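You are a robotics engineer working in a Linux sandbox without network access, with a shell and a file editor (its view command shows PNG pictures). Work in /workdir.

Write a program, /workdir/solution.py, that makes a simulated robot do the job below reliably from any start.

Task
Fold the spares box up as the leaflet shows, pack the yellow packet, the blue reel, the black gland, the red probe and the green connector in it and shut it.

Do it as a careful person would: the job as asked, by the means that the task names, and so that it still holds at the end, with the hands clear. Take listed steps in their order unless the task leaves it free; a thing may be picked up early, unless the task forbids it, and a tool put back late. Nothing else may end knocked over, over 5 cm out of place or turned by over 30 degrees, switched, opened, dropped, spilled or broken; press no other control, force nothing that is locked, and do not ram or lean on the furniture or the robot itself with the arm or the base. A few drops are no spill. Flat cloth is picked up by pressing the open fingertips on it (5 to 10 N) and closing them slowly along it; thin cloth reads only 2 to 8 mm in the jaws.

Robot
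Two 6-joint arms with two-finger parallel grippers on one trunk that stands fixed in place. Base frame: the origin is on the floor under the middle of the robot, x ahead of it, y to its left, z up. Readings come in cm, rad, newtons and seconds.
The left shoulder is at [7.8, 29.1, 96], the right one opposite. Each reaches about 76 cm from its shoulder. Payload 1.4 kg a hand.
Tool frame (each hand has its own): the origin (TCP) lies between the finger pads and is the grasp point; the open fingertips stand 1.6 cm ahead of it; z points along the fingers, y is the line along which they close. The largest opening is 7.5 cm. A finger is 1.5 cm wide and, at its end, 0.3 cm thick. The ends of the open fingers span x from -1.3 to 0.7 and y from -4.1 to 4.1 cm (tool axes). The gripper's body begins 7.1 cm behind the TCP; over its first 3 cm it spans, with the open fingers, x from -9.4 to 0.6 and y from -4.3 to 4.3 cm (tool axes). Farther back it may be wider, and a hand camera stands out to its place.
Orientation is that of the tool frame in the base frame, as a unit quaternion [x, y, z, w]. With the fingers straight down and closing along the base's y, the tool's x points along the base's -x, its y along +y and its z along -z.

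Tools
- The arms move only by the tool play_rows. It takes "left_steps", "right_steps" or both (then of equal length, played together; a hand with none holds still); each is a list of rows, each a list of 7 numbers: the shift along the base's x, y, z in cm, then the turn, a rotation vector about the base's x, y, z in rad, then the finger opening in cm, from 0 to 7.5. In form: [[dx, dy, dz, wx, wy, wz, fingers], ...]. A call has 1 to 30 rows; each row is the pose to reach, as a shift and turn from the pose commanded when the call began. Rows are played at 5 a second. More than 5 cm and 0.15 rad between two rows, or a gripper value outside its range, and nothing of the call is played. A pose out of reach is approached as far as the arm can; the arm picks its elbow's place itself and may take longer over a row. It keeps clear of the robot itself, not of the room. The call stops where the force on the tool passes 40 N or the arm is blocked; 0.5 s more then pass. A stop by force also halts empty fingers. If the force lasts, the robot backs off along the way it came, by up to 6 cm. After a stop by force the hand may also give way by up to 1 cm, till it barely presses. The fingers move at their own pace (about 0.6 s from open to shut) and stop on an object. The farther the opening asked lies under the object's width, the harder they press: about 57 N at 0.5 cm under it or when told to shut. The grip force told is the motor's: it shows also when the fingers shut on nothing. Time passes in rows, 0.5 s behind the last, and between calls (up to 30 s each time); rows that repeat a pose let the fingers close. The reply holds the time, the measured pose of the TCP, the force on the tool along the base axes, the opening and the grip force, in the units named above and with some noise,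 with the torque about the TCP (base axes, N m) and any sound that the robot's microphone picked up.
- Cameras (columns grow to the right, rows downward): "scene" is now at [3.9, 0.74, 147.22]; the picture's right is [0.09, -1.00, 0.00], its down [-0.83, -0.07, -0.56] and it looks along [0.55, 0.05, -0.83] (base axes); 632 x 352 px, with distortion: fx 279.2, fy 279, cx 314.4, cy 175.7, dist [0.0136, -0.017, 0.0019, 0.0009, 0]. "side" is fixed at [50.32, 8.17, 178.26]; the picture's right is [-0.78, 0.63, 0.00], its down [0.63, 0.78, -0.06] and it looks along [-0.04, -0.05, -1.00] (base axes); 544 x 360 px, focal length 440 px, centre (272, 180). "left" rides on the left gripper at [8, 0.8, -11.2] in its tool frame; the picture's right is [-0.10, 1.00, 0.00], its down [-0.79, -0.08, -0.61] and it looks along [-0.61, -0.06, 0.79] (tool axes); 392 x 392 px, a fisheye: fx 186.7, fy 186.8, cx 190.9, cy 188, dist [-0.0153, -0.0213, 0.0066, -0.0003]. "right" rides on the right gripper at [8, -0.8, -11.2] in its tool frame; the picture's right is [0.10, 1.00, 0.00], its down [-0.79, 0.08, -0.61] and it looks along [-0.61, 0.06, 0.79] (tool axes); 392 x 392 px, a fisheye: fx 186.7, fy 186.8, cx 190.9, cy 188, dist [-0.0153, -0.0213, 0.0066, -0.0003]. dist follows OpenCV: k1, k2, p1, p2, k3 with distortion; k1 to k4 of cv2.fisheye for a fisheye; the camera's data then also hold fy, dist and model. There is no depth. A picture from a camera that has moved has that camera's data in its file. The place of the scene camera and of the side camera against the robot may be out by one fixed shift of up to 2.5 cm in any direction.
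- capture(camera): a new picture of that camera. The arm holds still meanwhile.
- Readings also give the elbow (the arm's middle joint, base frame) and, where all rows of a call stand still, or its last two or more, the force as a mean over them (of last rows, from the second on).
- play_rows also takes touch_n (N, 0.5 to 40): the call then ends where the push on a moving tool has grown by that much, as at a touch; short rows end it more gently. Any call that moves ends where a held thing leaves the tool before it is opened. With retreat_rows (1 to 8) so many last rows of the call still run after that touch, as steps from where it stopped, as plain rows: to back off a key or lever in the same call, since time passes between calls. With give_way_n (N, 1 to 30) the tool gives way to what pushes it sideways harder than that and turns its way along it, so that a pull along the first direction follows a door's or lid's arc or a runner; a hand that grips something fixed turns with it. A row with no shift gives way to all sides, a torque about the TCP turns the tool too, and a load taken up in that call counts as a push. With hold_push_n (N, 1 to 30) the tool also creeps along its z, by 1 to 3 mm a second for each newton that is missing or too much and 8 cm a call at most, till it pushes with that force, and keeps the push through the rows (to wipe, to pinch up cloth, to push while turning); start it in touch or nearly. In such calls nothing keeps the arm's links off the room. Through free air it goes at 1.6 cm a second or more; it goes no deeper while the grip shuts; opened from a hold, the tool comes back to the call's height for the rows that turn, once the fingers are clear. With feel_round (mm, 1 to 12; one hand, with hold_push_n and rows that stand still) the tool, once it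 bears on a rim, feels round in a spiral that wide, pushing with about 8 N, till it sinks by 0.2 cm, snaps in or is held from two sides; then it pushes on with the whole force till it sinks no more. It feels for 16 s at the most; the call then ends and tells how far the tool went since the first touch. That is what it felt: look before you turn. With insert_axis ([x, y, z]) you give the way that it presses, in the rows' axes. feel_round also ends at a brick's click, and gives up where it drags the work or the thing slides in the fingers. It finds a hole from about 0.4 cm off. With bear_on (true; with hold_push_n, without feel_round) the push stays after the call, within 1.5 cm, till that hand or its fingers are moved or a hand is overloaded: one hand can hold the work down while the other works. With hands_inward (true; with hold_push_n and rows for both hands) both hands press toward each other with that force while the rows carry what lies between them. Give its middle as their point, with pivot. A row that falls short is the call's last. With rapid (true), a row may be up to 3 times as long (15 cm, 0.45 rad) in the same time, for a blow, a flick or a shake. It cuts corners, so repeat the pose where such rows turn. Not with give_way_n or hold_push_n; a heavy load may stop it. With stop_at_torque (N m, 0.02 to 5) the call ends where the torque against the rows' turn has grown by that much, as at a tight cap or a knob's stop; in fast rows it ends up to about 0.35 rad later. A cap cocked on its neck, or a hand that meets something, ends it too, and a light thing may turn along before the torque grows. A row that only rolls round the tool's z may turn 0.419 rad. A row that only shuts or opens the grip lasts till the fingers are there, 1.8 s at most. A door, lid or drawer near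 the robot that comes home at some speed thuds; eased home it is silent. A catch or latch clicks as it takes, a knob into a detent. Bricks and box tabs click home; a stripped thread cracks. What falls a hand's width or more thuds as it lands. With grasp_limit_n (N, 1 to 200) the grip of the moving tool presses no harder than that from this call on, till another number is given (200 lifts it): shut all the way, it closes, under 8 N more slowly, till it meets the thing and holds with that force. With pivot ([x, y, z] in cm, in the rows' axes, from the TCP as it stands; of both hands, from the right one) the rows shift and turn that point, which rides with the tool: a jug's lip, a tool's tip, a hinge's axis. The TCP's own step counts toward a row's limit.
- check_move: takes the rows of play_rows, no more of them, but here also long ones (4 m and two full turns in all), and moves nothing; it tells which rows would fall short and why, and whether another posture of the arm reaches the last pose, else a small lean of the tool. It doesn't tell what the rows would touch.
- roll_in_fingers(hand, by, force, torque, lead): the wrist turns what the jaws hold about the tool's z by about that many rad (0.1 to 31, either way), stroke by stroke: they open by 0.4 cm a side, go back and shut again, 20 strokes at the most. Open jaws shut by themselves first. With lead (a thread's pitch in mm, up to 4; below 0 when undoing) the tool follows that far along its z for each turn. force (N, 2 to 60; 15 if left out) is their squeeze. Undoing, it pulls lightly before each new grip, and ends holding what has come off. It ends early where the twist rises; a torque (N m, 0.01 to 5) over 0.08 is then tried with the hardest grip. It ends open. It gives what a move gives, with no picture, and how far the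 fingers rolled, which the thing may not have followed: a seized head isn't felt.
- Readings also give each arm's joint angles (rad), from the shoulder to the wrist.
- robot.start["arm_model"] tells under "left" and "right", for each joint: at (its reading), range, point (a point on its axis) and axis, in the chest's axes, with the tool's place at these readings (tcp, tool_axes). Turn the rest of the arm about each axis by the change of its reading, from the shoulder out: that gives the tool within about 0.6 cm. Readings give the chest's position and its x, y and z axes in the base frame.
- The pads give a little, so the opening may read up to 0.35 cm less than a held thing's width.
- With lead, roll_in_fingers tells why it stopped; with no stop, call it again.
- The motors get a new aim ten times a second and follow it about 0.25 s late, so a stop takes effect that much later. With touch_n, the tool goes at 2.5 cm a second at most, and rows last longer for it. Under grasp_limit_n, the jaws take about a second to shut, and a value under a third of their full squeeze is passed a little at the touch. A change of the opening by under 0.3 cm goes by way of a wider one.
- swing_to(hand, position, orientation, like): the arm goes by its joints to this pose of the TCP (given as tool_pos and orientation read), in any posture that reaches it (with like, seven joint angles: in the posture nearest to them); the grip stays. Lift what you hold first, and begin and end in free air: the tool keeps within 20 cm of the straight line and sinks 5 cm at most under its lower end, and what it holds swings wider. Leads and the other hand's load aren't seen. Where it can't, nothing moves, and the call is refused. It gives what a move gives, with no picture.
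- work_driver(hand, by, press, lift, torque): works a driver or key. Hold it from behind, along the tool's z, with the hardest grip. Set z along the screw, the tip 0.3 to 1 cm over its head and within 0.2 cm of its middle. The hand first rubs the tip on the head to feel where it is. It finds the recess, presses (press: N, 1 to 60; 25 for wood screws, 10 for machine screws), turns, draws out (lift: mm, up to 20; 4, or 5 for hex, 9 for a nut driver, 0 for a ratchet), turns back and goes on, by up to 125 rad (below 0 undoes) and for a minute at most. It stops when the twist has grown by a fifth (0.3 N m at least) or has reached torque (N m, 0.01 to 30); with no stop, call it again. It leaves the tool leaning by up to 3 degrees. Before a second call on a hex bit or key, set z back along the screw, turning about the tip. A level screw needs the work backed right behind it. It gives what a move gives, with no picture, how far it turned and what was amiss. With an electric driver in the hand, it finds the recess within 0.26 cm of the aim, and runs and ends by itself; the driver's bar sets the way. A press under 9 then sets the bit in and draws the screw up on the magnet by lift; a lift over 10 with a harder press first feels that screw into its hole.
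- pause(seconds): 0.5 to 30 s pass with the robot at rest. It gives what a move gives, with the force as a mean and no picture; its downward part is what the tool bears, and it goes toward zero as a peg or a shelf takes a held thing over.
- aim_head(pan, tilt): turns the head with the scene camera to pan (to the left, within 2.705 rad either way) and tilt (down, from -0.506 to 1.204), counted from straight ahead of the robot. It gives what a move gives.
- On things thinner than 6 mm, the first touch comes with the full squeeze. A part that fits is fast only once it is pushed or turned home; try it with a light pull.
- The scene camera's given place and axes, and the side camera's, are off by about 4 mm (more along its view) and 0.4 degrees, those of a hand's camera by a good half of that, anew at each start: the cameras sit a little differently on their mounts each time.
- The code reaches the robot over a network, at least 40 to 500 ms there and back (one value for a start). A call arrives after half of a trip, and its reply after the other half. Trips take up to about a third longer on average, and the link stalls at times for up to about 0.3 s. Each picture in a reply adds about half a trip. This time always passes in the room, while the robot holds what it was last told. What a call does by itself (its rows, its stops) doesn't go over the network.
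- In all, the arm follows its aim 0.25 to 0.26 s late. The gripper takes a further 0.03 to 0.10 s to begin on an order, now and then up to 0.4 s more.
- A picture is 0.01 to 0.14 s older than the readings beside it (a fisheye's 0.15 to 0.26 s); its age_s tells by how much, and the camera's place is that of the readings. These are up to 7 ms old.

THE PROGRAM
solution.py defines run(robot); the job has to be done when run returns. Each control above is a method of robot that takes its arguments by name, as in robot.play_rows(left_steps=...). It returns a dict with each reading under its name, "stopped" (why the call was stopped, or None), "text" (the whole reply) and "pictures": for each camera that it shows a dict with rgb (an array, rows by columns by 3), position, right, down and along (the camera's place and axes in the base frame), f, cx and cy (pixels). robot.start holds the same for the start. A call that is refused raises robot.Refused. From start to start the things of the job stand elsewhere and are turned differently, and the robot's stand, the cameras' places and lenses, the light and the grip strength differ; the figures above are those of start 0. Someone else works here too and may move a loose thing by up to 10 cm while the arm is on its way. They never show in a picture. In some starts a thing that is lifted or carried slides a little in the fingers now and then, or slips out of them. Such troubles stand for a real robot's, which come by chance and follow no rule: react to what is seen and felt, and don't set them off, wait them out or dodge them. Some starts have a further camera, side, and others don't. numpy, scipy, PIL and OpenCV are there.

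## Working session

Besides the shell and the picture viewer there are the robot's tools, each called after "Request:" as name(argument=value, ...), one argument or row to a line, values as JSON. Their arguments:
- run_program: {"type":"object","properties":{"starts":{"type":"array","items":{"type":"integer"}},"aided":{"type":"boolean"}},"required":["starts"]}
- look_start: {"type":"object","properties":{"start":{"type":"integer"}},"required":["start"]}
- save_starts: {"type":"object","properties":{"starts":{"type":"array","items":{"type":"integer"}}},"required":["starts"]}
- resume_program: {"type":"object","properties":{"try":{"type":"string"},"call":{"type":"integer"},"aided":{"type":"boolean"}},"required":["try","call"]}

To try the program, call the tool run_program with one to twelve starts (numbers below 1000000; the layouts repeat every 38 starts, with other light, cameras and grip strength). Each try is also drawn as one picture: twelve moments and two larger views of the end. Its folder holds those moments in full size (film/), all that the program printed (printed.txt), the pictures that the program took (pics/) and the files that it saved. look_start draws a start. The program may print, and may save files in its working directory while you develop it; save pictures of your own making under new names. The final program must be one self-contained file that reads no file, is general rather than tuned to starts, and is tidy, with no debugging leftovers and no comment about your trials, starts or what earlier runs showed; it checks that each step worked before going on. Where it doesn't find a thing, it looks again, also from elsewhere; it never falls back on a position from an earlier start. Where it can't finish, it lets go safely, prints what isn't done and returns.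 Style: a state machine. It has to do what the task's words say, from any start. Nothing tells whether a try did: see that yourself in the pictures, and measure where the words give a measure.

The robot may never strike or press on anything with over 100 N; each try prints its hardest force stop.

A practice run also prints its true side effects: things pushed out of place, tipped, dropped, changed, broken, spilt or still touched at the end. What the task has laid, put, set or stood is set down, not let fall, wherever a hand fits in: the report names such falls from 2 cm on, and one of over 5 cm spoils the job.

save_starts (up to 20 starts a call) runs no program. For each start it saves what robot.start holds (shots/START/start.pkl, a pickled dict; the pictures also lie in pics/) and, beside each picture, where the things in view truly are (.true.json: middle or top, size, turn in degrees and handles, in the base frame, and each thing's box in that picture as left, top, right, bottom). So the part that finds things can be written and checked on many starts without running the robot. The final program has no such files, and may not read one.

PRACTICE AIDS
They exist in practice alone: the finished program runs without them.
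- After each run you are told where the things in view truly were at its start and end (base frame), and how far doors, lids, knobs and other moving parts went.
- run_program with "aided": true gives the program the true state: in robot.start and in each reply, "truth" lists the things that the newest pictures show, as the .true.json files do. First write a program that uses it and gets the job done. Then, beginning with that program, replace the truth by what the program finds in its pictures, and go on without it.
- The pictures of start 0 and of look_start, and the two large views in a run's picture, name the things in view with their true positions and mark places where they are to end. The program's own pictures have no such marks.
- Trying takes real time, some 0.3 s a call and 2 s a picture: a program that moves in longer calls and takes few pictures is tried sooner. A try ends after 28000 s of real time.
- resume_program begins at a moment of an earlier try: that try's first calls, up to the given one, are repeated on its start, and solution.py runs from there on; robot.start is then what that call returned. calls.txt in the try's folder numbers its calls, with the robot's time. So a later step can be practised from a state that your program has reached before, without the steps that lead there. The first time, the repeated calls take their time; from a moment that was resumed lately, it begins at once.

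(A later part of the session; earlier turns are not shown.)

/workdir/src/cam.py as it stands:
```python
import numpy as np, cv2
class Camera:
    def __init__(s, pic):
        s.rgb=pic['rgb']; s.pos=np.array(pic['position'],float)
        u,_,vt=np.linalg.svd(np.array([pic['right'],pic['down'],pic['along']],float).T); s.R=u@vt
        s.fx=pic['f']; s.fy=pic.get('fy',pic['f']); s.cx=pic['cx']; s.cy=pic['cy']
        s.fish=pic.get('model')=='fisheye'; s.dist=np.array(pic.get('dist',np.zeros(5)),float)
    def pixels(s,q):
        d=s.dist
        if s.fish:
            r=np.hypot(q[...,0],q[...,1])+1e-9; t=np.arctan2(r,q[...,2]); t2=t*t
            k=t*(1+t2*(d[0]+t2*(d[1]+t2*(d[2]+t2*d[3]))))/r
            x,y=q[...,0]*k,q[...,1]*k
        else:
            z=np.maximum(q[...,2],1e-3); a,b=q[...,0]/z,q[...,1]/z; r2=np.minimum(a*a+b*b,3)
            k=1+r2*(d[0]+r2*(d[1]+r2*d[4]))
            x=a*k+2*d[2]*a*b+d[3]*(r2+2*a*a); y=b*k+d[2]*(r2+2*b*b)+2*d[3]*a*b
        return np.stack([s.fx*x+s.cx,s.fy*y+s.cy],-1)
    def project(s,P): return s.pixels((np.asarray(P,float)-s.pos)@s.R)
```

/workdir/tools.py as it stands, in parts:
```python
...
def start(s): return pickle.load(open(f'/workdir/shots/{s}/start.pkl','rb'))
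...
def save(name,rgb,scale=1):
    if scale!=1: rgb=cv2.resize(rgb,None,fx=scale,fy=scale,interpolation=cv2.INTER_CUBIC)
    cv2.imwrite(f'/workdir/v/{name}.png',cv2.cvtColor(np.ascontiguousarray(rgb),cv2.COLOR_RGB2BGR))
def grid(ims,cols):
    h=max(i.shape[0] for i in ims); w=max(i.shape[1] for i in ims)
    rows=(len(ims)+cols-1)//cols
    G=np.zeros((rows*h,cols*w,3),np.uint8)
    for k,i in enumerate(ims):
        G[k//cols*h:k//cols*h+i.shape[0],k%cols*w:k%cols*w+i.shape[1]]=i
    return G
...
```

View /workdir/v/a.png

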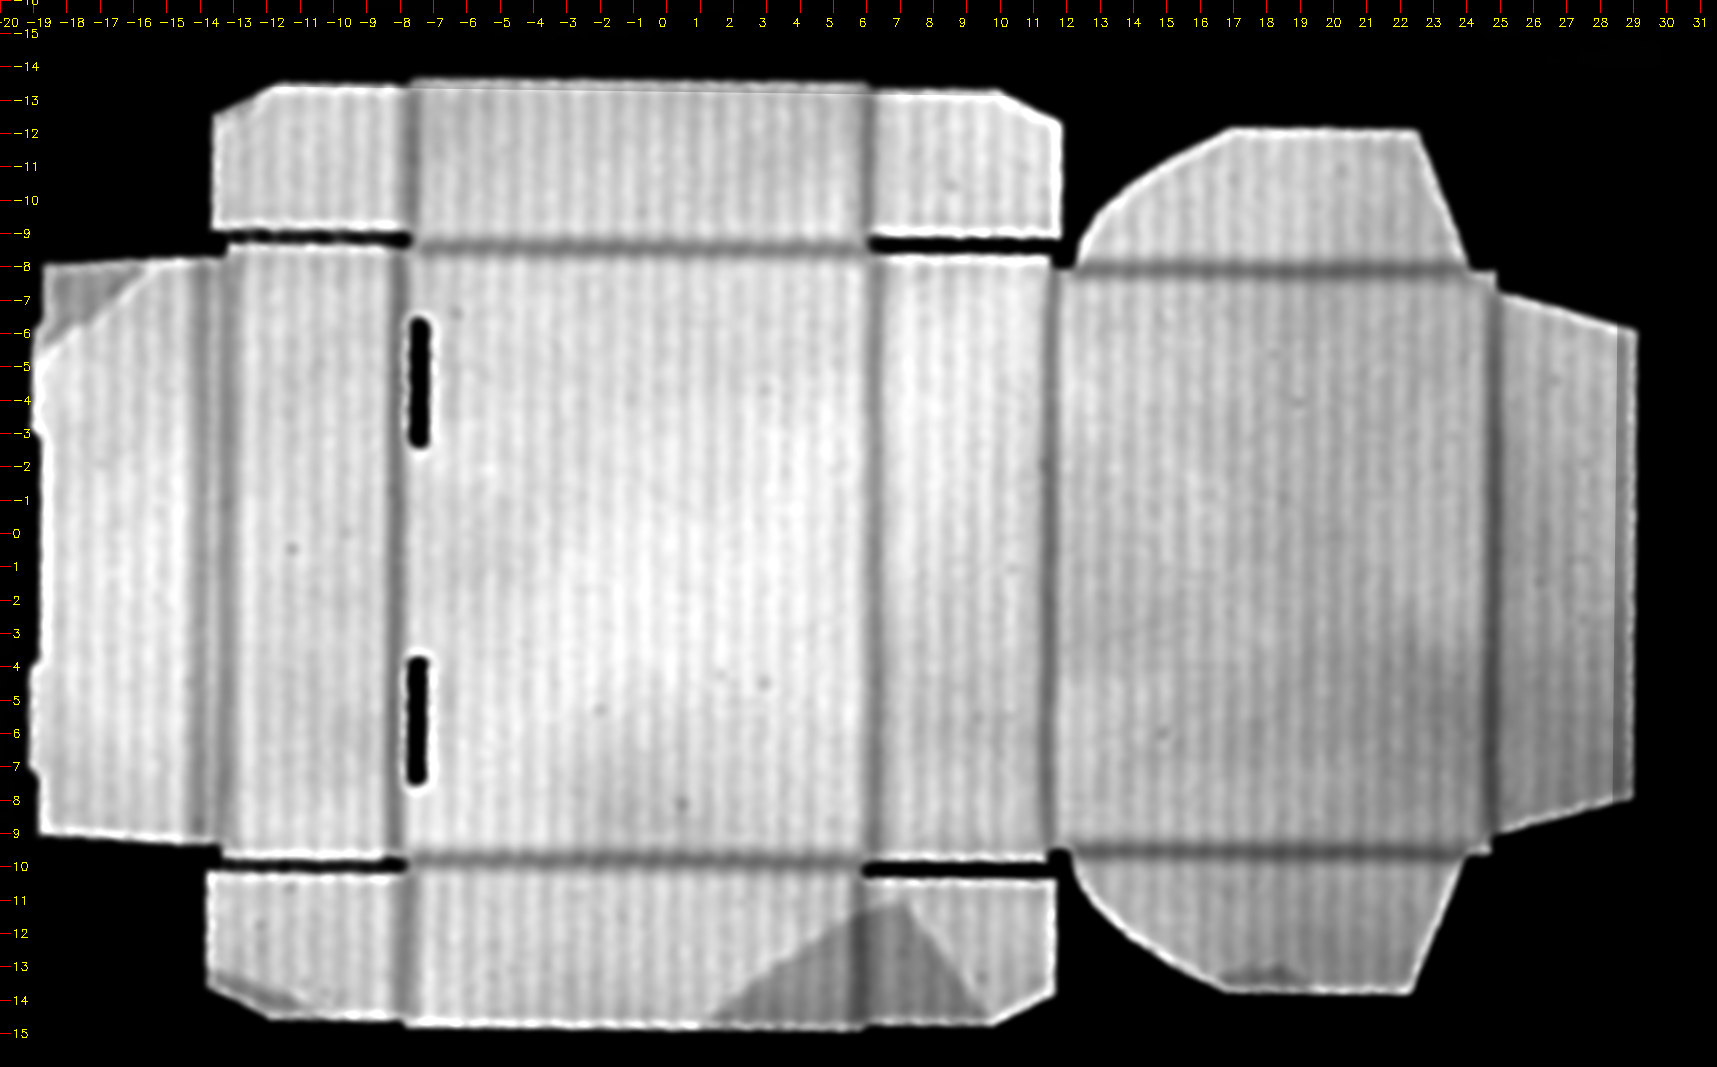

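```bash
cd /workdir; cat > src/geo.py <<'E'
import numpy as np, cv2
from scipy.spatial.transform import Rotation as Rot
X_,Y_,Z_=np.eye(3)
def V(*a): return np.array(a,float)
def unit(v): return np.asarray(v,float)/np.linalg.norm(v)
def turn(axis,deg): return Rot.from_rotvec(unit(axis)*np.radians(deg)).as_matrix()
def rotvec(R): return Rot.from_matrix(R).as_rotvec()
def expm(w): return Rot.from_rotvec(w).as_matrix()
def frame(R=None,p=(0,0,0)):
    T=np.eye(4); T[:3,3]=p
    if R is not None: T[:3,:3]=R
    return T
def inv(T): return frame(T[:3,:3].T,-T[:3,:3].T@T[:3,3])
def app(T,P): return np.asarray(P,float)@T[:3,:3].T+T[:3,3]
def about(p,axis,deg):
    R=turn(axis,deg); p=np.asarray(p,float); return frame(R,p-R@p)
def blend(A,B,t): return frame(expm(rotvec(B[:3,:3]@A[:3,:3].T)*t)@A[:3,:3],A[:3,3]+(B[:3,3]-A[:3,3])*t)
def axes(z,y):
    z=unit(z); y=unit(y-z*np.dot(y,z)); return np.array([np.cross(y,z),y,z]).T
class Kin:
    def __init__(s,m,chest):
        k=[0,1,3,4,5,6]
        s.at=np.array(m['at'])[k]; s.rng=np.array(m['range'])[k]
        s.pt=app(chest,np.array(m['point'])[k]); s.ax=np.array([unit(a) for a in np.array(m['axis'])[k]])@chest[:3,:3].T
        u,_,vt=np.linalg.svd(np.array(m['tool_axes']).T); s.T0=chest@frame(u@vt,m['tcp'])
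        s.K=[np.cross(np.eye(3),a) for a in s.ax]
    def fk(s,q,full=False):
        R=np.eye(3); p=np.zeros(3); P=[];A=[]
        for i in range(6):
            P.append(R@s.pt[i]+p); A.append(R@s.ax[i])
            d=q[i]-s.at[i]; K=s.K[i]; Ri=np.eye(3)+np.sin(d)*K+(1-np.cos(d))*K@K
            p=p+R@(s.pt[i]-Ri@s.pt[i]); R=R@Ri
        T=frame(R,p)@s.T0
        if not full: return T
        P=np.array(P);A=np.array(A)
        return T,np.vstack([np.cross(A,T[:3,3]-P).T,A.T]),P
    def ik(s,T,q=None):
        q=(s.at if q is None else q).copy(); W=V(1,1,1,20,20,20)
        for _ in range(40):
            C,J,_=s.fk(q,True); e=np.r_[T[:3,3]-C[:3,3],rotvec(T[:3,:3]@C[:3,:3].T)]*W
            if np.linalg.norm(e)<0.01: break
            J=J*W[:,None]; d=np.linalg.solve(J.T@J+0.3*np.eye(6),J.T@e)
            q=np.clip(q+d*min(1,0.4/np.abs(d).max()),s.rng[:,0],s.rng[:,1])
        return q,np.linalg.norm(e)
E
cat > src/blank.py <<'E'
import numpy as np, cv2
from geo import *
from cam import *
HALF=[(0,-17.85),(3.3,-17.85),(3.6,-18.15),(6.6,-18.15),(6.9,-17.85),(8.55,-17.85),(8.85,-12.9),(8.85,-12.3),(9.2,-12.3),None,
      (9.6,-12.8),(13.1,-12.8),(14.05,-11.0),(14.05,-6.83),(14.25,-6.83),(14.25,6.83),(14.05,6.83),(14.05,10.9),(13.1,12.7),(9.6,12.7),None,
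      (8.8,13.15),(9.7,13.35),(10.5,13.9),(11.5,15.1),(12.95,17.7),(12.95,23.3),(8.8,24.85),None,(8.15,25.7),(7.0,29.9),(0,29.9)]
def outline(step=0.5,half=HALF):
    P=[];N=[];I=[]
    for sx in (1,-1):
        for k,(a,b) in enumerate(zip(half,half[1:])):
            if a is None or b is None: continue
            a=V(*a);b=V(*b);L=np.linalg.norm(b-a)
            if L<0.9: continue
            t=(b-a)/L;n=max(1,int((L-0.5)/step))
            for u in (np.arange(n)+.5)/n:
                p=a+t*(0.25+u*(L-.5)); P.append([sx*p[0],p[1],0]); N.append([sx*t[1],-t[0],0]); I.append(k)
    return np.array(P),np.array(N),np.array(I)
OP,ON,OI=outline()
def sample(img,uv):
    sh=uv.shape[:-1]; uv=uv.reshape(-1,sh[-1],2).astype(np.float32)
    return cv2.remap(img,uv[...,0]-0.5,uv[...,1]-0.5,cv2.INTER_LINEAR,borderMode=cv2.BORDER_CONSTANT).reshape(sh+img.shape[2:])
def fit_flat(cam,B,ranges=(25,14,8,4,3,2.5),prior=None):
    img=cv2.GaussianBlur(cam.rgb[...,0].astype(np.float32),(0,0),0.6)
    white=np.percentile(img[img>10],92); B=B.copy()
    for rg in ranges:
        eye=app(inv(B),cam.pos); P=OP.copy(); P[:,2]=np.where(((eye-P)*ON).sum(1)>0,0.0,0.28)
        uv=cam.project(app(B,P)); tg=cam.project(app(B,P+np.cross(Z_,ON)*.05))-uv
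        n=np.stack([tg[:,1],-tg[:,0]],1); n/=np.linalg.norm(n,axis=1)[:,None]+1e-9
        n*=np.sign(((cam.project(app(B,P+ON*.05))-uv)*n).sum(1))[:,None]
        t=np.arange(-rg-3,rg+3.01,.25); S=sample(img,uv[:,None]+t[None,:,None]*n[:,None])
        G=(S[:,8:-16]-S[:,16:-8]); inner=S[:,2:-22]; outer=S[:,22:-2]; tt=t[12:-12]
        G=G*(inner>0.6*white)*(outer>0.2*white)*(inner>1.2*outer)
        k=(G*np.exp(-.5*(tt/rg)**2)).argmax(1); r=np.arange(len(k)); ok=(G[r,k]>0.1*white)&(k>0)&(k<len(tt)-1)
        w=np.maximum(G-0.5*G[r,k][:,None],0)*(np.abs(tt-tt[k][:,None])<1.6); off=(w*tt).sum(1)/(w.sum(1)+1e-9)
        if ok.sum()<20: return B,0,None
        goal=uv+n*off[:,None]
        for it in range(5):
            f=lambda d:((cam.project(app(B@frame(expm(d[3:]),d[:3]),P))-goal)*n).sum(1)[ok]
            e=f(np.zeros(6)); J=np.stack([(f(np.eye(6)[i]*1e-4)-e)/1e-4 for i in range(6)],1)
            w=1/(1+(e/max(.4,rg/(3+it*2)))**2)
            H=J.T@(J*w[:,None])+np.diag([1,1,1,300,300,300.])*(rg*rg/20)
            d=-np.linalg.solve(H,J.T@(w*e)); B=B@frame(expm(d[3:]),d[:3])
    e=((cam.project(app(B,P))-goal)*n).sum(1)
    px=np.abs(((cam.project(app(B,P+ON*.05))-cam.project(app(B,P)))*n).sum(1))/.05
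    return B,int((ok&(np.abs(e)<.8)).sum()),dict(e=e,ok=ok,goal=goal,P=P,cm=-e/px)
E
cat > src/dev.py <<'E'
import numpy as np, pickle
from geo import *
from cam import *
np.set_printoptions(precision=2,suppress=True,linewidth=170)
TIP=V(-0.3,0,1.6)
def tip(p,R,off=TIP): return frame(R,np.asarray(p,float)-R@off)
def lean(az,tilt,roll=0,side=0):
    """fingers down; tool -x toward azimuth az (deg); tilt>0 points the fingers toward az"""
    return turn(Z_,az)@turn(Y_,-tilt)@turn(X_,side)@turn(Z_,roll)@np.diag([-1.,1,-1])
class Rig:
    def __init__(s,robot):
        s.r=robot; s.st=dict(robot.start); s.T={}; s.log=[]
        m=robot.start.get('arm_model') or pickle.load(open('/workdir/shots/0/start.pkl','rb'))['arm_model']
        s.kin={h:Kin(m[h],frame(None,(0,0,96))) for h in ('left','right')}
        s.cmd={h:s.pose(h) for h in s.kin}; s.grip={h:min(7.5,s.st[h+'_finger_gap']) for h in s.kin}; s.take(robot.start)
    def take(s,r):
        s.st.update(r)
        s.fresh=set()
        for t in r.get('truth',[]): s.T[t['name']]=t; s.fresh.add(t['name'])
        return r
    def pose(s,h): return frame(Rot.from_quat(s.st[h+'_orientation']).as_matrix(),s.st[h+'_tool_pos'])
    def q(s,h): return np.array(s.st[h+'_joint angles'])[[0,1,3,4,5,6]]
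    def force(s,h): return np.array(s.st[h+'_force'])
    def box(s):
        b=s.T['spares box']; return frame(turn(Z_,b['yaw']),(b['centre'][0],b['centre'][1],72.0))
    def angles(s): return ' '.join('%s=%.0f'%(''.join(w[0] for w in n.split()[2:]).upper(),t['now']) for n,t in sorted(s.T.items()) if 'now' in t and n in s.fresh and abs(t['now'])>0.6)+' box %s %s t%s'%(s.T['spares box']['centre'],s.T['spares box']['yaw'],s.T['spares box']['tilt'])
    def move(s,step=3.0,rot=0.13,hold=0,**kw):
        paths={h:kw.pop(h) for h in ('left','right') if h in kw}
        paths={h:(p if isinstance(p,list) else [p]) for h,p in paths.items()}
        paths={h:[w if isinstance(w,tuple) else (w,None) for w in p] for h,p in paths.items()}
        seq={h:[] for h in paths}; cur={h:(s.cmd[h],s.grip[h]) for h in paths}
        for k in range(max(map(len,paths.values()))):
            nxt={}
            for h,p in paths.items():
                T,g=p[min(k,len(p)-1)]; nxt[h]=(cur[h][0] if T is None else T,cur[h][1] if g is None else g)
            n=int(max(max(np.linalg.norm(nxt[h][0][:3,3]-cur[h][0][:3,3])/step,np.linalg.norm(rotvec(nxt[h][0][:3,:3]@cur[h][0][:3,:3].T))/rot) for h in paths)-1e-6)+1
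            for h in paths: seq[h]+=[(blend(cur[h][0],nxt[h][0],i/n),cur[h][1]+(nxt[h][1]-cur[h][1])*i/n) for i in range(1,n+1)]
            cur=nxt
        for h in seq: seq[h]+=seq[h][-1:]*hold
        n=len(seq[h])
        for a in range(0,n,30):
            rows={h+'_steps':[[*map(float,T[:3,3]-s.cmd[h][:3,3]),*map(float,rotvec(T[:3,:3]@s.cmd[h][:3,:3].T)),float(np.clip(g,0,7.5))] for T,g in q[a:a+30]] for h,q in seq.items()}
            r=s.take(s.r.play_rows(**rows,**kw))
            for h,q in seq.items(): s.cmd[h],s.grip[h]=q[a:a+30][-1]
            odd=[k+': '+str(v) for k,v in r.items() if 'reach' in k or 'sound' in k or 'hear' in k]
            if odd: print('  !',odd)
            if r['stopped'] or any('reach' in k for k in r):
                if r['stopped'] and 'touch_n' not in kw: print('  stopped:',r['stopped'])
                for h in seq: s.cmd[h]=s.pose(h)
                return r
        return r
    def shift(s,h,d,**kw): return s.move(**{h:frame(None,d)@s.cmd[h]},**kw)
    def snap(s,c):
        r=s.take(s.r.capture(camera=c)); return r['pictures'][c]
E
cat > e1.py <<'E'
import sys; sys.path.insert(0,'/workdir/src')
from dev import *
def run(robot):
    g=Rig(robot); B=g.box(); out=[]; rng=np.random.default_rng(0)
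    for h,sg in (('left',1),('right',-1)):
        o='right' if sg>0 else 'left'
        g.move(**{o:tip((28,-sg*32,95),lean(0,0))})
        for i in range(14):
            while True:
                p=V(rng.uniform(34,56),sg*rng.uniform(-10,16),rng.uniform(76,86)); R=lean(-sg*35+rng.uniform(-70,70),rng.uniform(-15,35),0,rng.uniform(-25,25))
                T=tip(p,R); q,e=g.kin[h].ik(T,g.q(h))
                if e<.02 and np.minimum(q-g.kin[h].rng[:,0],g.kin[h].rng[:,1]-q).min()>.15: break
            r=g.move(**{h:(T,7.5 if i%2 else 0)},hold=2)
            pc=g.snap(h); out.append((h,T,dict((k,v) for k,v in r.items() if k!='truth'),pc,B))
    pickle.dump((out,robot.start['arm_model']),open('cal.pkl','wb'))
E
cp e1.py solution.py
```

```text
(no output)
```

Request:
run_program(
  starts=[0,3],
  aided=true,
)

```text
start 0: the program ran to its end; ended at 93 s after 58 calls; force stops 0; side effects: none; picture: runs/004_start0/film.png
truly, at the start (base frame, cm): spares box middle [45.8, 1.1, 72.1], turned 172.0 degrees; yellow packet middle [36.3, 29.6, 73.0], turned 146.0 degrees; spares box inside top [45.8, 1.0, 72.3], turned 172.0 degrees; blue reel middle [48.0, 29.8, 72.9], turned -139.0 degrees; black gland middle [63.4, 19.1, 73.1], turned -82.0 degrees; red probe middle [74.2, -30.2, 73.0], turned -85.0 degrees; green connector middle [64.9, -28.4, 73.0], turned -136.0 degrees; spares box right front ear middle [35.7, 12.5, 72.1], turned to -0.0 degrees (shut 90.0, open 0.0); surge arrester socket middle [42.0, -58.5, 74.3], turned -83.0 degrees; spares box right side middle [34.2, 2.9, 72.1], turned to 0.0 degrees (shut 90.0, open 0.0); spares box wall top middle [47.7, 13.6, 72.1], turned to -0.0 degrees (shut 90.0, open 0.0); spares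 box inner wall middle [48.1, 16.4, 72.1], turned to -0.0 degrees (shut 90.0, open 0.0); spares box front wall middle [47.2, 10.7, 72.1], turned to -0.0 degrees (shut 90.0, open 0.0); black plug-in fuse middle [40.0, -66.0, 73.1], turned -86.0 degrees; spares box lid flap middle [41.7, -26.2, 72.1], turned to 0.0 degrees (shut 90.0, open 0.0); spares box right back ear middle [32.8, -6.7, 72.1], turned to 0.0 degrees (shut 90.0, open 0.0)
truly, at the end (base frame, cm): spares box middle [45.8, 1.1, 72.1], turned 172.0 degrees; yellow packet middle [36.3, 29.6, 73.0], turned 146.0 degrees; spares box inside top [45.8, 1.0, 72.3], turned 172.0 degrees; blue reel middle [48.0, 29.8, 72.9], turned -139.0 degrees; black gland middle [63.4, 19.1, 73.1], turned -82.0 degrees; red probe middle [74.2, -30.2, 73.0], turned -85.0 degrees; green connector middle [64.9, -28.4, 73.0], turned -136.0 degrees; spares box right lid wing middle [32.5, -16.3, 72.1], turned to 0.0 degrees (shut 90.0, open 0.0); spares box lid middle [43.0, -17.6, 72.1], turned to -0.0 degrees (shut 90.0, open 0.0); spares box right back ear middle [32.8, -6.7, 72.1], turned to 0.0 degrees (shut 90.0, open 0.0); spares box back wall middle [44.4, -8.5, 72.1], turned to -0.0 degrees (shut 90.0, open 0.0); spares box lid flap middle [41.7, -26.2, 72.1], turned to 0.0 degrees (shut 90.0, open 0.0); spares box left lid wing middle [53.5, -19.5, 72.1], turned to 0.0 degrees (shut 90.0, open 0.0); spares box right side middle [34.2, 2.9, 72.1], turned to 0.0 degrees (shut 90.0, open 0.0); spares box left back ear middle [56.0, -10.2, 72.1], turned to 0.0 degrees (shut 90.0, open 0.0); spares box left side middle [57.4, -0.6, 72.1], turned to 0.0 degrees (shut 90.0, open 0.0)
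truly, parts that move: spares box right front ear turns from 90 (shut) to 0 (open) degrees: -0 at the start, -0 to -0 on the way, -0 at the end; spares box right side turns from 90 (shut) to 0 (open) degrees: 0 at the start, 0 to 0 on the way, 0 at the end; spares box wall top turns from 90 (shut) to 0 (open) degrees: -0 at the start, -0 to -0 on the way, -0 at the end; spares box inner wall turns from 90 (shut) to 0 (open) degrees: -0 at the start, -0 to -0 on the way, -0 at the end; spares box front wall turns from 90 (shut) to 0 (open) degrees: -0 at the start, -0 to -0 on the way, -0 at the end; spares box lid flap turns from 90 (shut) to 0 (open) degrees: 0 at the start, 0 to 0 on the way, 0 at the end; spares box right back ear turns from 90 (shut) to 0 (open) degrees: 0 at the start, 0 to 0 on the way, 0 at the end; spares box right lid wing turns from 90 (shut) to 0 (open) degrees: 0 at the start, 0 to 0 on the way, 0 at the end

start 3: the program ran to its end; ended at 113 s after 58 calls; force stops 0; side effects: none; picture: runs/004_start3/film.png
truly, at the start (base frame, cm): spares box middle [47.5, -8.0, 72.1], turned 172.0 degrees; yellow packet middle [48.1, 21.7, 73.0], turned 170.0 degrees; spares box inside top [47.5, -8.1, 72.3], turned 172.0 degrees; blue reel middle [67.6, 25.9, 72.9], turned 129.0 degrees; black gland middle [38.8, 31.0, 73.1], turned 31.0 degrees; red probe middle [49.3, -44.8, 73.0], turned 78.0 degrees; green connector middle [64.2, -25.7, 73.0], turned 59.0 degrees; surge arrester socket middle [42.0, -63.5, 74.3], turned -83.0 degrees; black plug-in fuse middle [40.0, -71.0, 73.1], turned -86.0 degrees; spares box lid flap middle [43.6, -35.4, 72.1], turned to 0.0 degrees (shut 90.0, open 0.0); red plug-in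 fuse middle [40.0, -77.0, 73.1], turned -98.0 degrees; black fuse holder middle [55.0, -65.5, 75.1], turned -94.0 degrees; red fuse holder middle [55.0, -71.5, 75.1], turned -85.0 degrees; spares box right lid wing middle [34.3, -25.5, 72.1], turned to 0.0 degrees (shut 90.0, open 0.0); spares box lid middle [44.8, -26.7, 72.1], turned to 0.0 degrees (shut 90.0, open 0.0); spares box left lid wing middle [55.3, -28.5, 72.1], turned to 0.0 degrees (shut 90.0, open 0.0)
truly, at the end (base frame, cm): spares box middle [47.5, -8.0, 72.1], turned 172.0 degrees; yellow packet middle [48.1, 21.7, 73.0], turned 170.0 degrees; spares box inside top [47.5, -8.1, 72.3], turned 172.0 degrees; blue reel middle [67.6, 25.9, 72.9], turned 129.0 degrees; black gland middle [38.8, 31.0, 73.1], turned 31.0 degrees; red probe middle [49.3, -44.8, 73.0], turned 78.0 degrees; green connector middle [64.2, -25.7, 73.0], turned 59.0 degrees; spares box right back ear middle [34.5, -15.9, 72.1], turned to 0.0 degrees (shut 90.0, open 0.0); spares box right side middle [35.9, -6.3, 72.1], turned to 0.0 degrees (shut 90.0, open 0.0); spares box back wall middle [46.1, -17.6, 72.1], turned to -0.0 degrees (shut 90.0, open 0.0); spares box right lid wing middle [34.3, -25.5, 72.1], turned to 0.0 degrees (shut 90.0, open 0.0); spares box lid middle [44.8, -26.7, 72.1], turned to 0.0 degrees (shut 90.0, open 0.0); spares box right front ear middle [37.3, 3.3, 72.1], turned to -0.0 degrees (shut 90.0, open 0.0); spares box front wall middle [48.8, 1.7, 72.1], turned to -0.0 degrees (shut 90.0, open 0.0); spares box left back ear middle [57.7, -19.2, 72.1], turned to 0.0 degrees (shut 90.0, open 0.0); spares box lid flap middle [43.6, -35.4, 72.1], turned to 0.0 degrees (shut 90.0, open 0.0)
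truly, parts that move: spares box lid flap turns from 90 (shut) to 0 (open) degrees: 0 at the start, 0 to 0 on the way, 0 at the end; spares box right lid wing turns from 90 (shut) to 0 (open) degrees: 0 at the start, 0 to 0 on the way, 0 at the end; spares box lid turns from 90 (shut) to 0 (open) degrees: 0 at the start, 0 to 0 on the way, 0 at the end; spares box left lid wing turns from 90 (shut) to 0 (open) degrees: 0 at the start, 0 to 0 on the way, 0 at the end; spares box right back ear turns from 90 (shut) to 0 (open) degrees: 0 at the start, 0 to 0 on the way, 0 at the end; spares box back wall turns from 90 (shut) to 0 (open) degrees: -0 at the start, -0 to -0 on the way, -0 at the end; spares box right side turns from 90 (shut) to 0 (open) degrees: 0 at the start, 0 to 0 on the way, 0 at the end; spares box left back ear turns from 90 (shut) to 0 (open) degrees: 0 at the start, 0 to 0 on the way, 0 at the end
```

```bash
cd /workdir; cat > an1.py <<'E'
from tools import *
import sys; sys.path.insert(0,'src')
from dev import *; from blank import *
res=[];ims=[]
for run in sys.argv[1:]:
    out,am=pickle.load(open(run+'/cal.pkl','rb'))
    for h,T,r,pc,B in out:
        cam=Camera(pc); B1,n,dg=fit_flat(cam,B)
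        M=frame(Rot.from_quat(r[h+'_orientation']).as_matrix(),r[h+'_tool_pos'])
        Tr=B@inv(B1)@M
        q=np.array(r[h+'_joint angles'])[[0,1,3,4,5,6]]
        print(h[0],n,'read-cmd',M[:3,3]-T[:3,3],np.degrees(rotvec(M[:3,:3]@T[:3,:3].T)).round(1),'true-read',Tr[:3,3]-M[:3,3],'tool',M[:3,:3].T@(Tr[:3,3]-M[:3,3]),np.degrees(rotvec(M[:3,:3].T@Tr[:3,:3])).round(1), np.array(r[h+'_force']).round(0))
        if dg and n>50: res.append((dg['cm'],dg['ok']))
        im=cv2.resize(cam.rgb,None,fx=1.2,fy=1.2)
        for BB,col in ((B,(255,0,0)),(B1,(0,0,255))):
            for u in cam.project(app(BB,OP)): cv2.circle(im,(int(u[0]*1.2),int(u[1]*1.2)),1,col,-1)
        ims.append(im)
save('a',grid(ims[::5][:12],4))
E_=np.array([np.where(ok&(abs(e)<.4),e,np.nan) for e,ok in res])
for k in np.unique(OI): print(k,HALF[k],HALF[k+1],np.nanmedian(E_[:,OI==k]).round(2),end=' | ')
E
python3 an1.py runs/004_start0 runs/004_start3
```

```text
l 121 read-cmd [ 0.07 -0.06 -0.02] [-0.  -0.4  0.1] true-read [ 0.15 -0.31 -0.14] tool [-0.18  0.12  0.31] [-1.3  3.3  4. ] [-1.  1.  0.]
l 129 read-cmd [-0.1  -0.2  -0.16] [ 0.1 -0.  -0.4] true-read [ 0.01  0.05 -0.21] tool [0.06 0.12 0.17] [-2.4 -2.1  4.2] [-1. -1. -1.]
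l 141 read-cmd [0.03 0.04 0.21] [-0.4 -0.3  0.3] true-read [ 0.46 -0.15 -0.16] tool [-0.11  0.42  0.26] [-2.2  2.8  3.6] [-0.  0. -1.]
l 120 read-cmd [-0.08 -0.2   0.03] [-0.1 -0.3 -0.5] true-read [ 0.32 -0.01 -0.27] tool [-0.26  0.07  0.32] [-3.3 -1.4  4. ] [-1.  1. -0.]
l 188 read-cmd [ 0.06 -0.28 -0.37] [0.2 0.2 0.2] true-read [ 0.25 -0.26 -0.1 ] tool [-0.33  0.08  0.17] [-2.7  1.8  3.6] [ 1. -0. -0.]
l 206 read-cmd [-0.08 -0.1  -0.15] [0.3 0.2 0.1] true-read [ 0.2  -0.29 -0.47] tool [-0.07  0.31  0.49] [-1.7  2.7  3.6] [ 1. -0.  1.]
l 198 read-cmd [-0.04 -0.12  0.21] [-0.2 -0.2  0.1] true-read [ 0.59  0.24 -0.9 ] tool [-0.66  0.49  0.74] [-3.2 -2.4  3.5] [-1.  1. -0.]
l 162 read-cmd [-0.1  -0.24 -0.11] [ 0.4  0.3 -0. ] true-read [ 0.13 -0.23  0.01] tool [-0.22  0.1   0.1 ] [-1.7  2.5  3.9] [-1.  0.  0.]
l 179 read-cmd [ 0.1  -0.09  0.04] [-0.5 -0.2 -0.4] true-read [ 0.17 -0.19  0.35] tool [-0.35  0.1  -0.24] [-3.2  0.5  3.9] [-0.  1.  0.]
l 55 read-cmd [ 0.06 -0.2   0.28] [-0.4 -0.4 -0.1] true-read [-0.34 -0.88  1.08] tool [-0.14 -0.23 -1.41] [-5.3 -1.6  2.9] [-2.  0. -1.]
l 219 read-cmd [ 0.11 -0.12 -0.24] [0.4 0.2 0.2] true-read [ 0.    0.09 -0.21] tool [0.01 0.13 0.18] [-3.  -1.7  3.8] [ 1. -1. -0.]
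l 111 read-cmd [-0.02 -0.26  0.14] [-0.5 -0.4  0.2] true-read [ 0.36 -0.17  0.4 ] tool [-0.45  0.15 -0.3 ] [-3.4 -0.1  3.6] [-1.  0. -0.]
l 185 read-cmd [0.   0.08 0.12] [ 0.3 -0.6  0.5] true-read [ 0.52 -0.29 -0.31] tool [-0.07  0.66  0.1 ] [-0.8  3.4  3.3] [1. 1. 1.]
l 210 read-cmd [ 0.16 -0.13  0.23] [-0.5 -0.4 -0.1] true-read [ 0.62 -0.1  -0.46] tool [-0.61  0.28  0.39] [-3.9 -0.5  3.3] [-1.  1.  0.]
r 119 read-cmd [ 0.39 -0.25  0.17] [ 0.  -0.1 -0.4] true-read [ 0.31 -0.39 -0.43] tool [ 0.07 -0.53  0.39] [0.2 1.1 0.4] [-1. -0. -0.]
r 102 read-cmd [0.11 0.15 0.21] [ 0.5 -0.2 -0.3] true-read [ 0.24 -0.16 -0.47] tool [ 0.19 -0.14  0.5 ] [ 0.2  1.3 -0.1] [-1. -1. -0.]
r 133 read-cmd [ 0.13 -0.01  0.25] [-0.  -0.5 -0.1] true-read [ 0.29 -0.04 -0.42] tool [ 0.03 -0.4   0.32] [-0.8  0.1  0.2] [ 0. -0.  1.]
r 116 read-cmd [ 0.21 -0.19  0.33] [ 0.7 -0.3  0.4] true-read [ 0.42 -0.52 -0.42] tool [ 0.2 -0.7  0.3] [-0.3  1.2  0.4] [-0. -1.  1.]
r 221 read-cmd [-0.04 -0.29 -0.22] [-0.5  0.   0.3] true-read [ 0.43 -0.26 -0.45] tool [-0.4  -0.43  0.32] [-0.2  0.7  0.3] [-0. -0.  0.]
r 121 read-cmd [ 0.09 -0.12 -0.13] [ 0.3  0.3 -0.4] true-read [ 0.06 -0.28 -0.72] tool [0.3  0.2  0.69] [-0.9  0.2  0.1] [1. 1. 1.]
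r 101 read-cmd [ 0.01 -0.02  0.3 ] [ 0.2 -0.1  0.3] true-read [ 0.2  -0.18 -0.58] tool [ 0.26 -0.1   0.57] [ 0.2  1.5 -0. ] [ 1. -0.  1.]
r 163 read-cmd [-0.04  0.24 -0.16] [-0.2 -0.2 -0.1] true-read [ 0.39 -0.25 -0.53] tool [-0.14 -0.46  0.51] [-0.4  0.4  0. ] [ 1.  0. -0.]
r 191 read-cmd [-0.1  -0.11 -0.27] [-0.3  0.8  0.3] true-read [ 0.32 -0.68 -0.52] tool [-0.48 -0.6   0.49] [0.7 0.9 0.2] [ 1. -0. -1.]
r 102 read-cmd [0.02 0.06 0.3 ] [ 0.3 -0.1 -0.5] true-read [ 0.46 -0.53 -0.54] tool [ 0.19 -0.58  0.64] [-0.4  0.7  0.2] [-1. -1.  0.]
r 130 read-cmd [ 0.08 -0.04 -0.01] [-0.3  0.1 -0.1] true-read [ 0.2  -0.09 -0.66] tool [ 0.36 -0.03  0.6 ] [-1.2  0.7  0. ] [0. 0. 0.]
r 158 read-cmd [ 0.22 -0.04  0.15] [ 0.  -0.   0.3] true-read [ 0.38 -0.63 -0.57] tool [ 0.38 -0.5   0.68] [-0.2  1.3 -0.4] [-1. -1.  0.]
r 108 read-cmd [ 0.11  0.22 -0.  ] [ 0.1 -0.5  0.1] true-read [ 0.28 -0.24 -0.32] tool [ 0.23 -0.41  0.13] [-0.6  0.7  0.3] [ 2.  1. -0.]
r 221 read-cmd [-0.15  0.05 -0.1 ] [-0.1  0.4  0.3] true-read [ 0.33 -0.25 -0.52] tool [ 0.09 -0.44  0.49] [-0.6  0.8 -0. ] [ 1. -0.  1.]
l 188 read-cmd [0.15 0.17 0.04] [-0.1 -0.1  0.5] true-read [ 0.16  0.9  -0.31] tool [ 0.95  0.01 -0.12] [-0.1  0.7 -2.5] [-0.  1.  1.]
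l 128 read-cmd [-0.25 -0.02 -0.28] [ 0.   0.2 -0.5] true-read [-0.46  0.12 -0.04] tool [ 0.34  0.23 -0.24] [-0.2  0.  -2.1] [-2.  1. -1.]
l 169 read-cmd [-0.05 -0.06  0.17] [-0.4  0.1  0.3] true-read [ 0.15  0.75 -0.3 ] tool [0.8  0.18 0.06] [-0.4  0.6 -2.6] [-1.  1.  0.]
l 148 read-cmd [-0.16 -0.15  0.24] [-0.3 -0.  -0.5] true-read [-0.17  0.27 -0.11] tool [0.21 0.26 0.03] [-0.5  0.3 -2.4] [-1.  1. -1.]
l 180 read-cmd [ 0.13 -0.04 -0.27] [ 0.3 -0.1 -0. ] true-read [-0.06  0.47 -0.08] tool [ 0.43  0.22 -0.05] [-0.2  0.1 -2.6] [ 1. -0. -0.]
l 197 read-cmd [-0.09  0.    0.08] [0.3 0.4 0.2] true-read [ 0.05  0.45 -0.26] tool [ 0.48  0.2  -0.04] [-0.5 -0.1 -2.4] [ 1. -1. -0.]
l 211 read-cmd [0.07 0.11 0.24] [-0.3 -0.1 -0.2] true-read [ 0.1   0.49 -0.2 ] tool [-0.17  0.51 -0.  ] [-0.5 -0.2 -2.7] [-1.  1.  0.]
l 190 read-cmd [ 0.24  0.04 -0.15] [0.2 0.2 0.1] true-read [-0.05  0.55 -0.2 ] tool [ 0.59 -0.06  0.02] [-0.2  0.2 -2.4] [ 0. -0. -1.]
l 160 read-cmd [0.04 0.19 0.07] [-0.1 -0.1 -0.3] true-read [-0.39  0.62  0.26] tool [ 0.61  0.33 -0.35] [-0.6  0.2 -2.3] [-1.  2. -0.]
l 49 read-cmd [-0.18 -0.37  0.23] [-0.2 -0.4 -0.2] true-read [-0.24  0.07 -0.21] tool [0.29 0.11 0.1 ] [-0.1  0.1 -2.4] [-2.  1.  1.]
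l 239 read-cmd [ 0.03  0.08 -0.17] [0.2 0.1 0.1] true-read [-0.39  0.21  0.1 ] tool [ 0.33  0.24 -0.21] [-0.1 -0.1 -2.4] [ 1. -1. -0.]
l 95 read-cmd [-0.07 -0.04  0.26] [-0.2 -0.3  0.4] true-read [-0.14  0.43 -0.08] tool [0.34 0.27 0.15] [-0.2  0.2 -2.7] [-1.  0. -0.]
l 213 read-cmd [0.02 0.07 0.16] [-0.  -0.1  0.6] true-read [ 0.53  0.57 -0.26] tool [ 0.7   0.39 -0.17] [-0.6  0.1 -2.8] [-1.  1. -0.]
l 195 read-cmd [ 0.01  0.1  -0.02] [-0.2 -0.2  0. ] true-read [ 0.12  0.38 -0.15] tool [0.05 0.42 0.05] [-0.4 -0.  -2.9] [-0.  0.  0.]
r 110 read-cmd [-0.09 -0.11 -0.  ] [ 0.   0.1 -0.3] true-read [-0.12  0.02  0.22] tool [-0.    0.09 -0.24] [ 0.4 -1.7 -0.3] [-2. -0.  0.]
r 87 read-cmd [-0.   -0.05  0.17] [ 0.2 -0.1 -0.2] true-read [0.02 0.12 0.04] tool [-0.11  0.07 -0.01] [-0.1 -1.4 -0.4] [-1. -0. -1.]
r 137 read-cmd [0.07 0.08 0.18] [-0.3  0.   0.2] true-read [ 0.12  0.19 -0.09] tool [-0.2  -0.11  0.08] [ 1.5 -1.5 -1. ] [-1. -0.  0.]
r 90 read-cmd [0.02 0.27 0.01] [ 0.3 -0.2  0.4] true-read [ 0.02  0.27 -0.18] tool [-0.24  0.1   0.19] [ 0.4 -1.3 -0.6] [-2. -3.  0.]
r 194 read-cmd [-0.03 -0.26 -0.24] [-0.2  0.   0.3] true-read [ 0.17 -0.14  0.02] tool [-0.15 -0.15 -0.08] [-0.5 -1.7 -0.8] [ 0. -0. -2.]
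r 108 read-cmd [ 0.04 -0.13  0.27] [ 0.2  0.1 -0.4] true-read [-0.12  0.11 -0.01] tool [-0.14  0.09 -0.01] [ 1.  -1.2 -0.5] [ 0.  1. -0.]
r 84 read-cmd [-0.1  -0.06  0.17] [0.2 0.  0.4] true-read [ 0.06  0.07 -0.03] tool [-0.08  0.    0.06] [-0.1 -1.2 -0.6] [-1. -0.  0.]
r 140 read-cmd [ 0.06  0.01 -0.4 ] [-0.4  0.2  0.2] true-read [ 0.13  0.23 -0.15] tool [-0.27  0.06  0.12] [ 0.2 -1.9 -0.4] [-0. -1. -0.]
r 224 read-cmd [-0.11 -0.08 -0.29] [0.2 0.3 0.3] true-read [-0.06 -0.13  0.17] tool [-0.03 -0.11 -0.19] [-0.9 -0.8 -0.4] [-1.  0.  1.]
r 114 read-cmd [0.12 0.   0.2 ] [ 0.5  0.  -0. ] true-read [ 0.01  0.33 -0.4 ] tool [-0.37  0.15  0.32] [ 0.4 -1.5 -0.1] [-2. -0. -0.]
r 100 read-cmd [-0.09 -0.04 -0.53] [-0.5  0.5 -0.3] true-read [-0.15  0.24  0.19] tool [-0.25  0.19 -0.14] [ 0.3 -1.2 -0.8] [ 1. -0.  0.]
r 128 read-cmd [-0.04  0.1   0.39] [ 0.3 -0.   0.3] true-read [-0.35  0.34 -0.15] tool [-0.04  0.51  0.02] [-0.1 -0.9 -0.3] [-2. -1.  1.]
r 92 read-cmd [0.1  0.12 0.35] [ 0.2 -0.3 -0.2] true-read [0.24 0.17 0.15] tool [-0.24 -0.14 -0.18] [ 0.9 -1.  -1. ] [-1. -0.  0.]
r 184 read-cmd [-0.02  0.31 -0.13] [0.3 0.2 0.6] true-read [-0.13  0.04  0.34] tool [-0.07  0.13 -0.33] [-0.2 -1.7 -0.9] [ 1. -1. -1.]
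0 (0, -17.85) (3.3, -17.85) 0.0 | 2 (3.6, -18.15) (6.6, -18.15) -0.0 | 4 (6.9, -17.85) (8.55, -17.85) 0.0 | 5 (8.55, -17.85) (8.85, -12.9) 0.01 | 10 (9.6, -12.8) (13.1, -12.8) -0.0 | 11 (13.1, -12.8) (14.05, -11.0) -0.04 | 12 (14.05, -11.0) (14.05, -6.83) 0.01 | 14 (14.25, -6.83) (14.25, 6.83) -0.0 | 16 (14.05, 6.83) (14.05, 10.9) -0.0 | 17 (14.05, 10.9) (13.1, 12.7) -0.06 | 18 (13.1, 12.7) (9.6, 12.7) 0.0 | 21 (8.8, 13.15) (9.7, 13.35) 0.02 | 22 (9.7, 13.35) (10.5, 13.9) -0.01 | 23 (10.5, 13.9) (11.5, 15.1) 0.0 | 24 (11.5, 15.1) (12.95, 17.7) 0.03 | 25 (12.95, 17.7) (12.95, 23.3) 0.02 | 26 (12.95, 23.3) (8.8, 24.85) 0.02 | 29 (8.15, 25.7) (7.0, 29.9) 0.02 | 30 (7.0, 29.9) (0, 29.9) -0.01 | 
```

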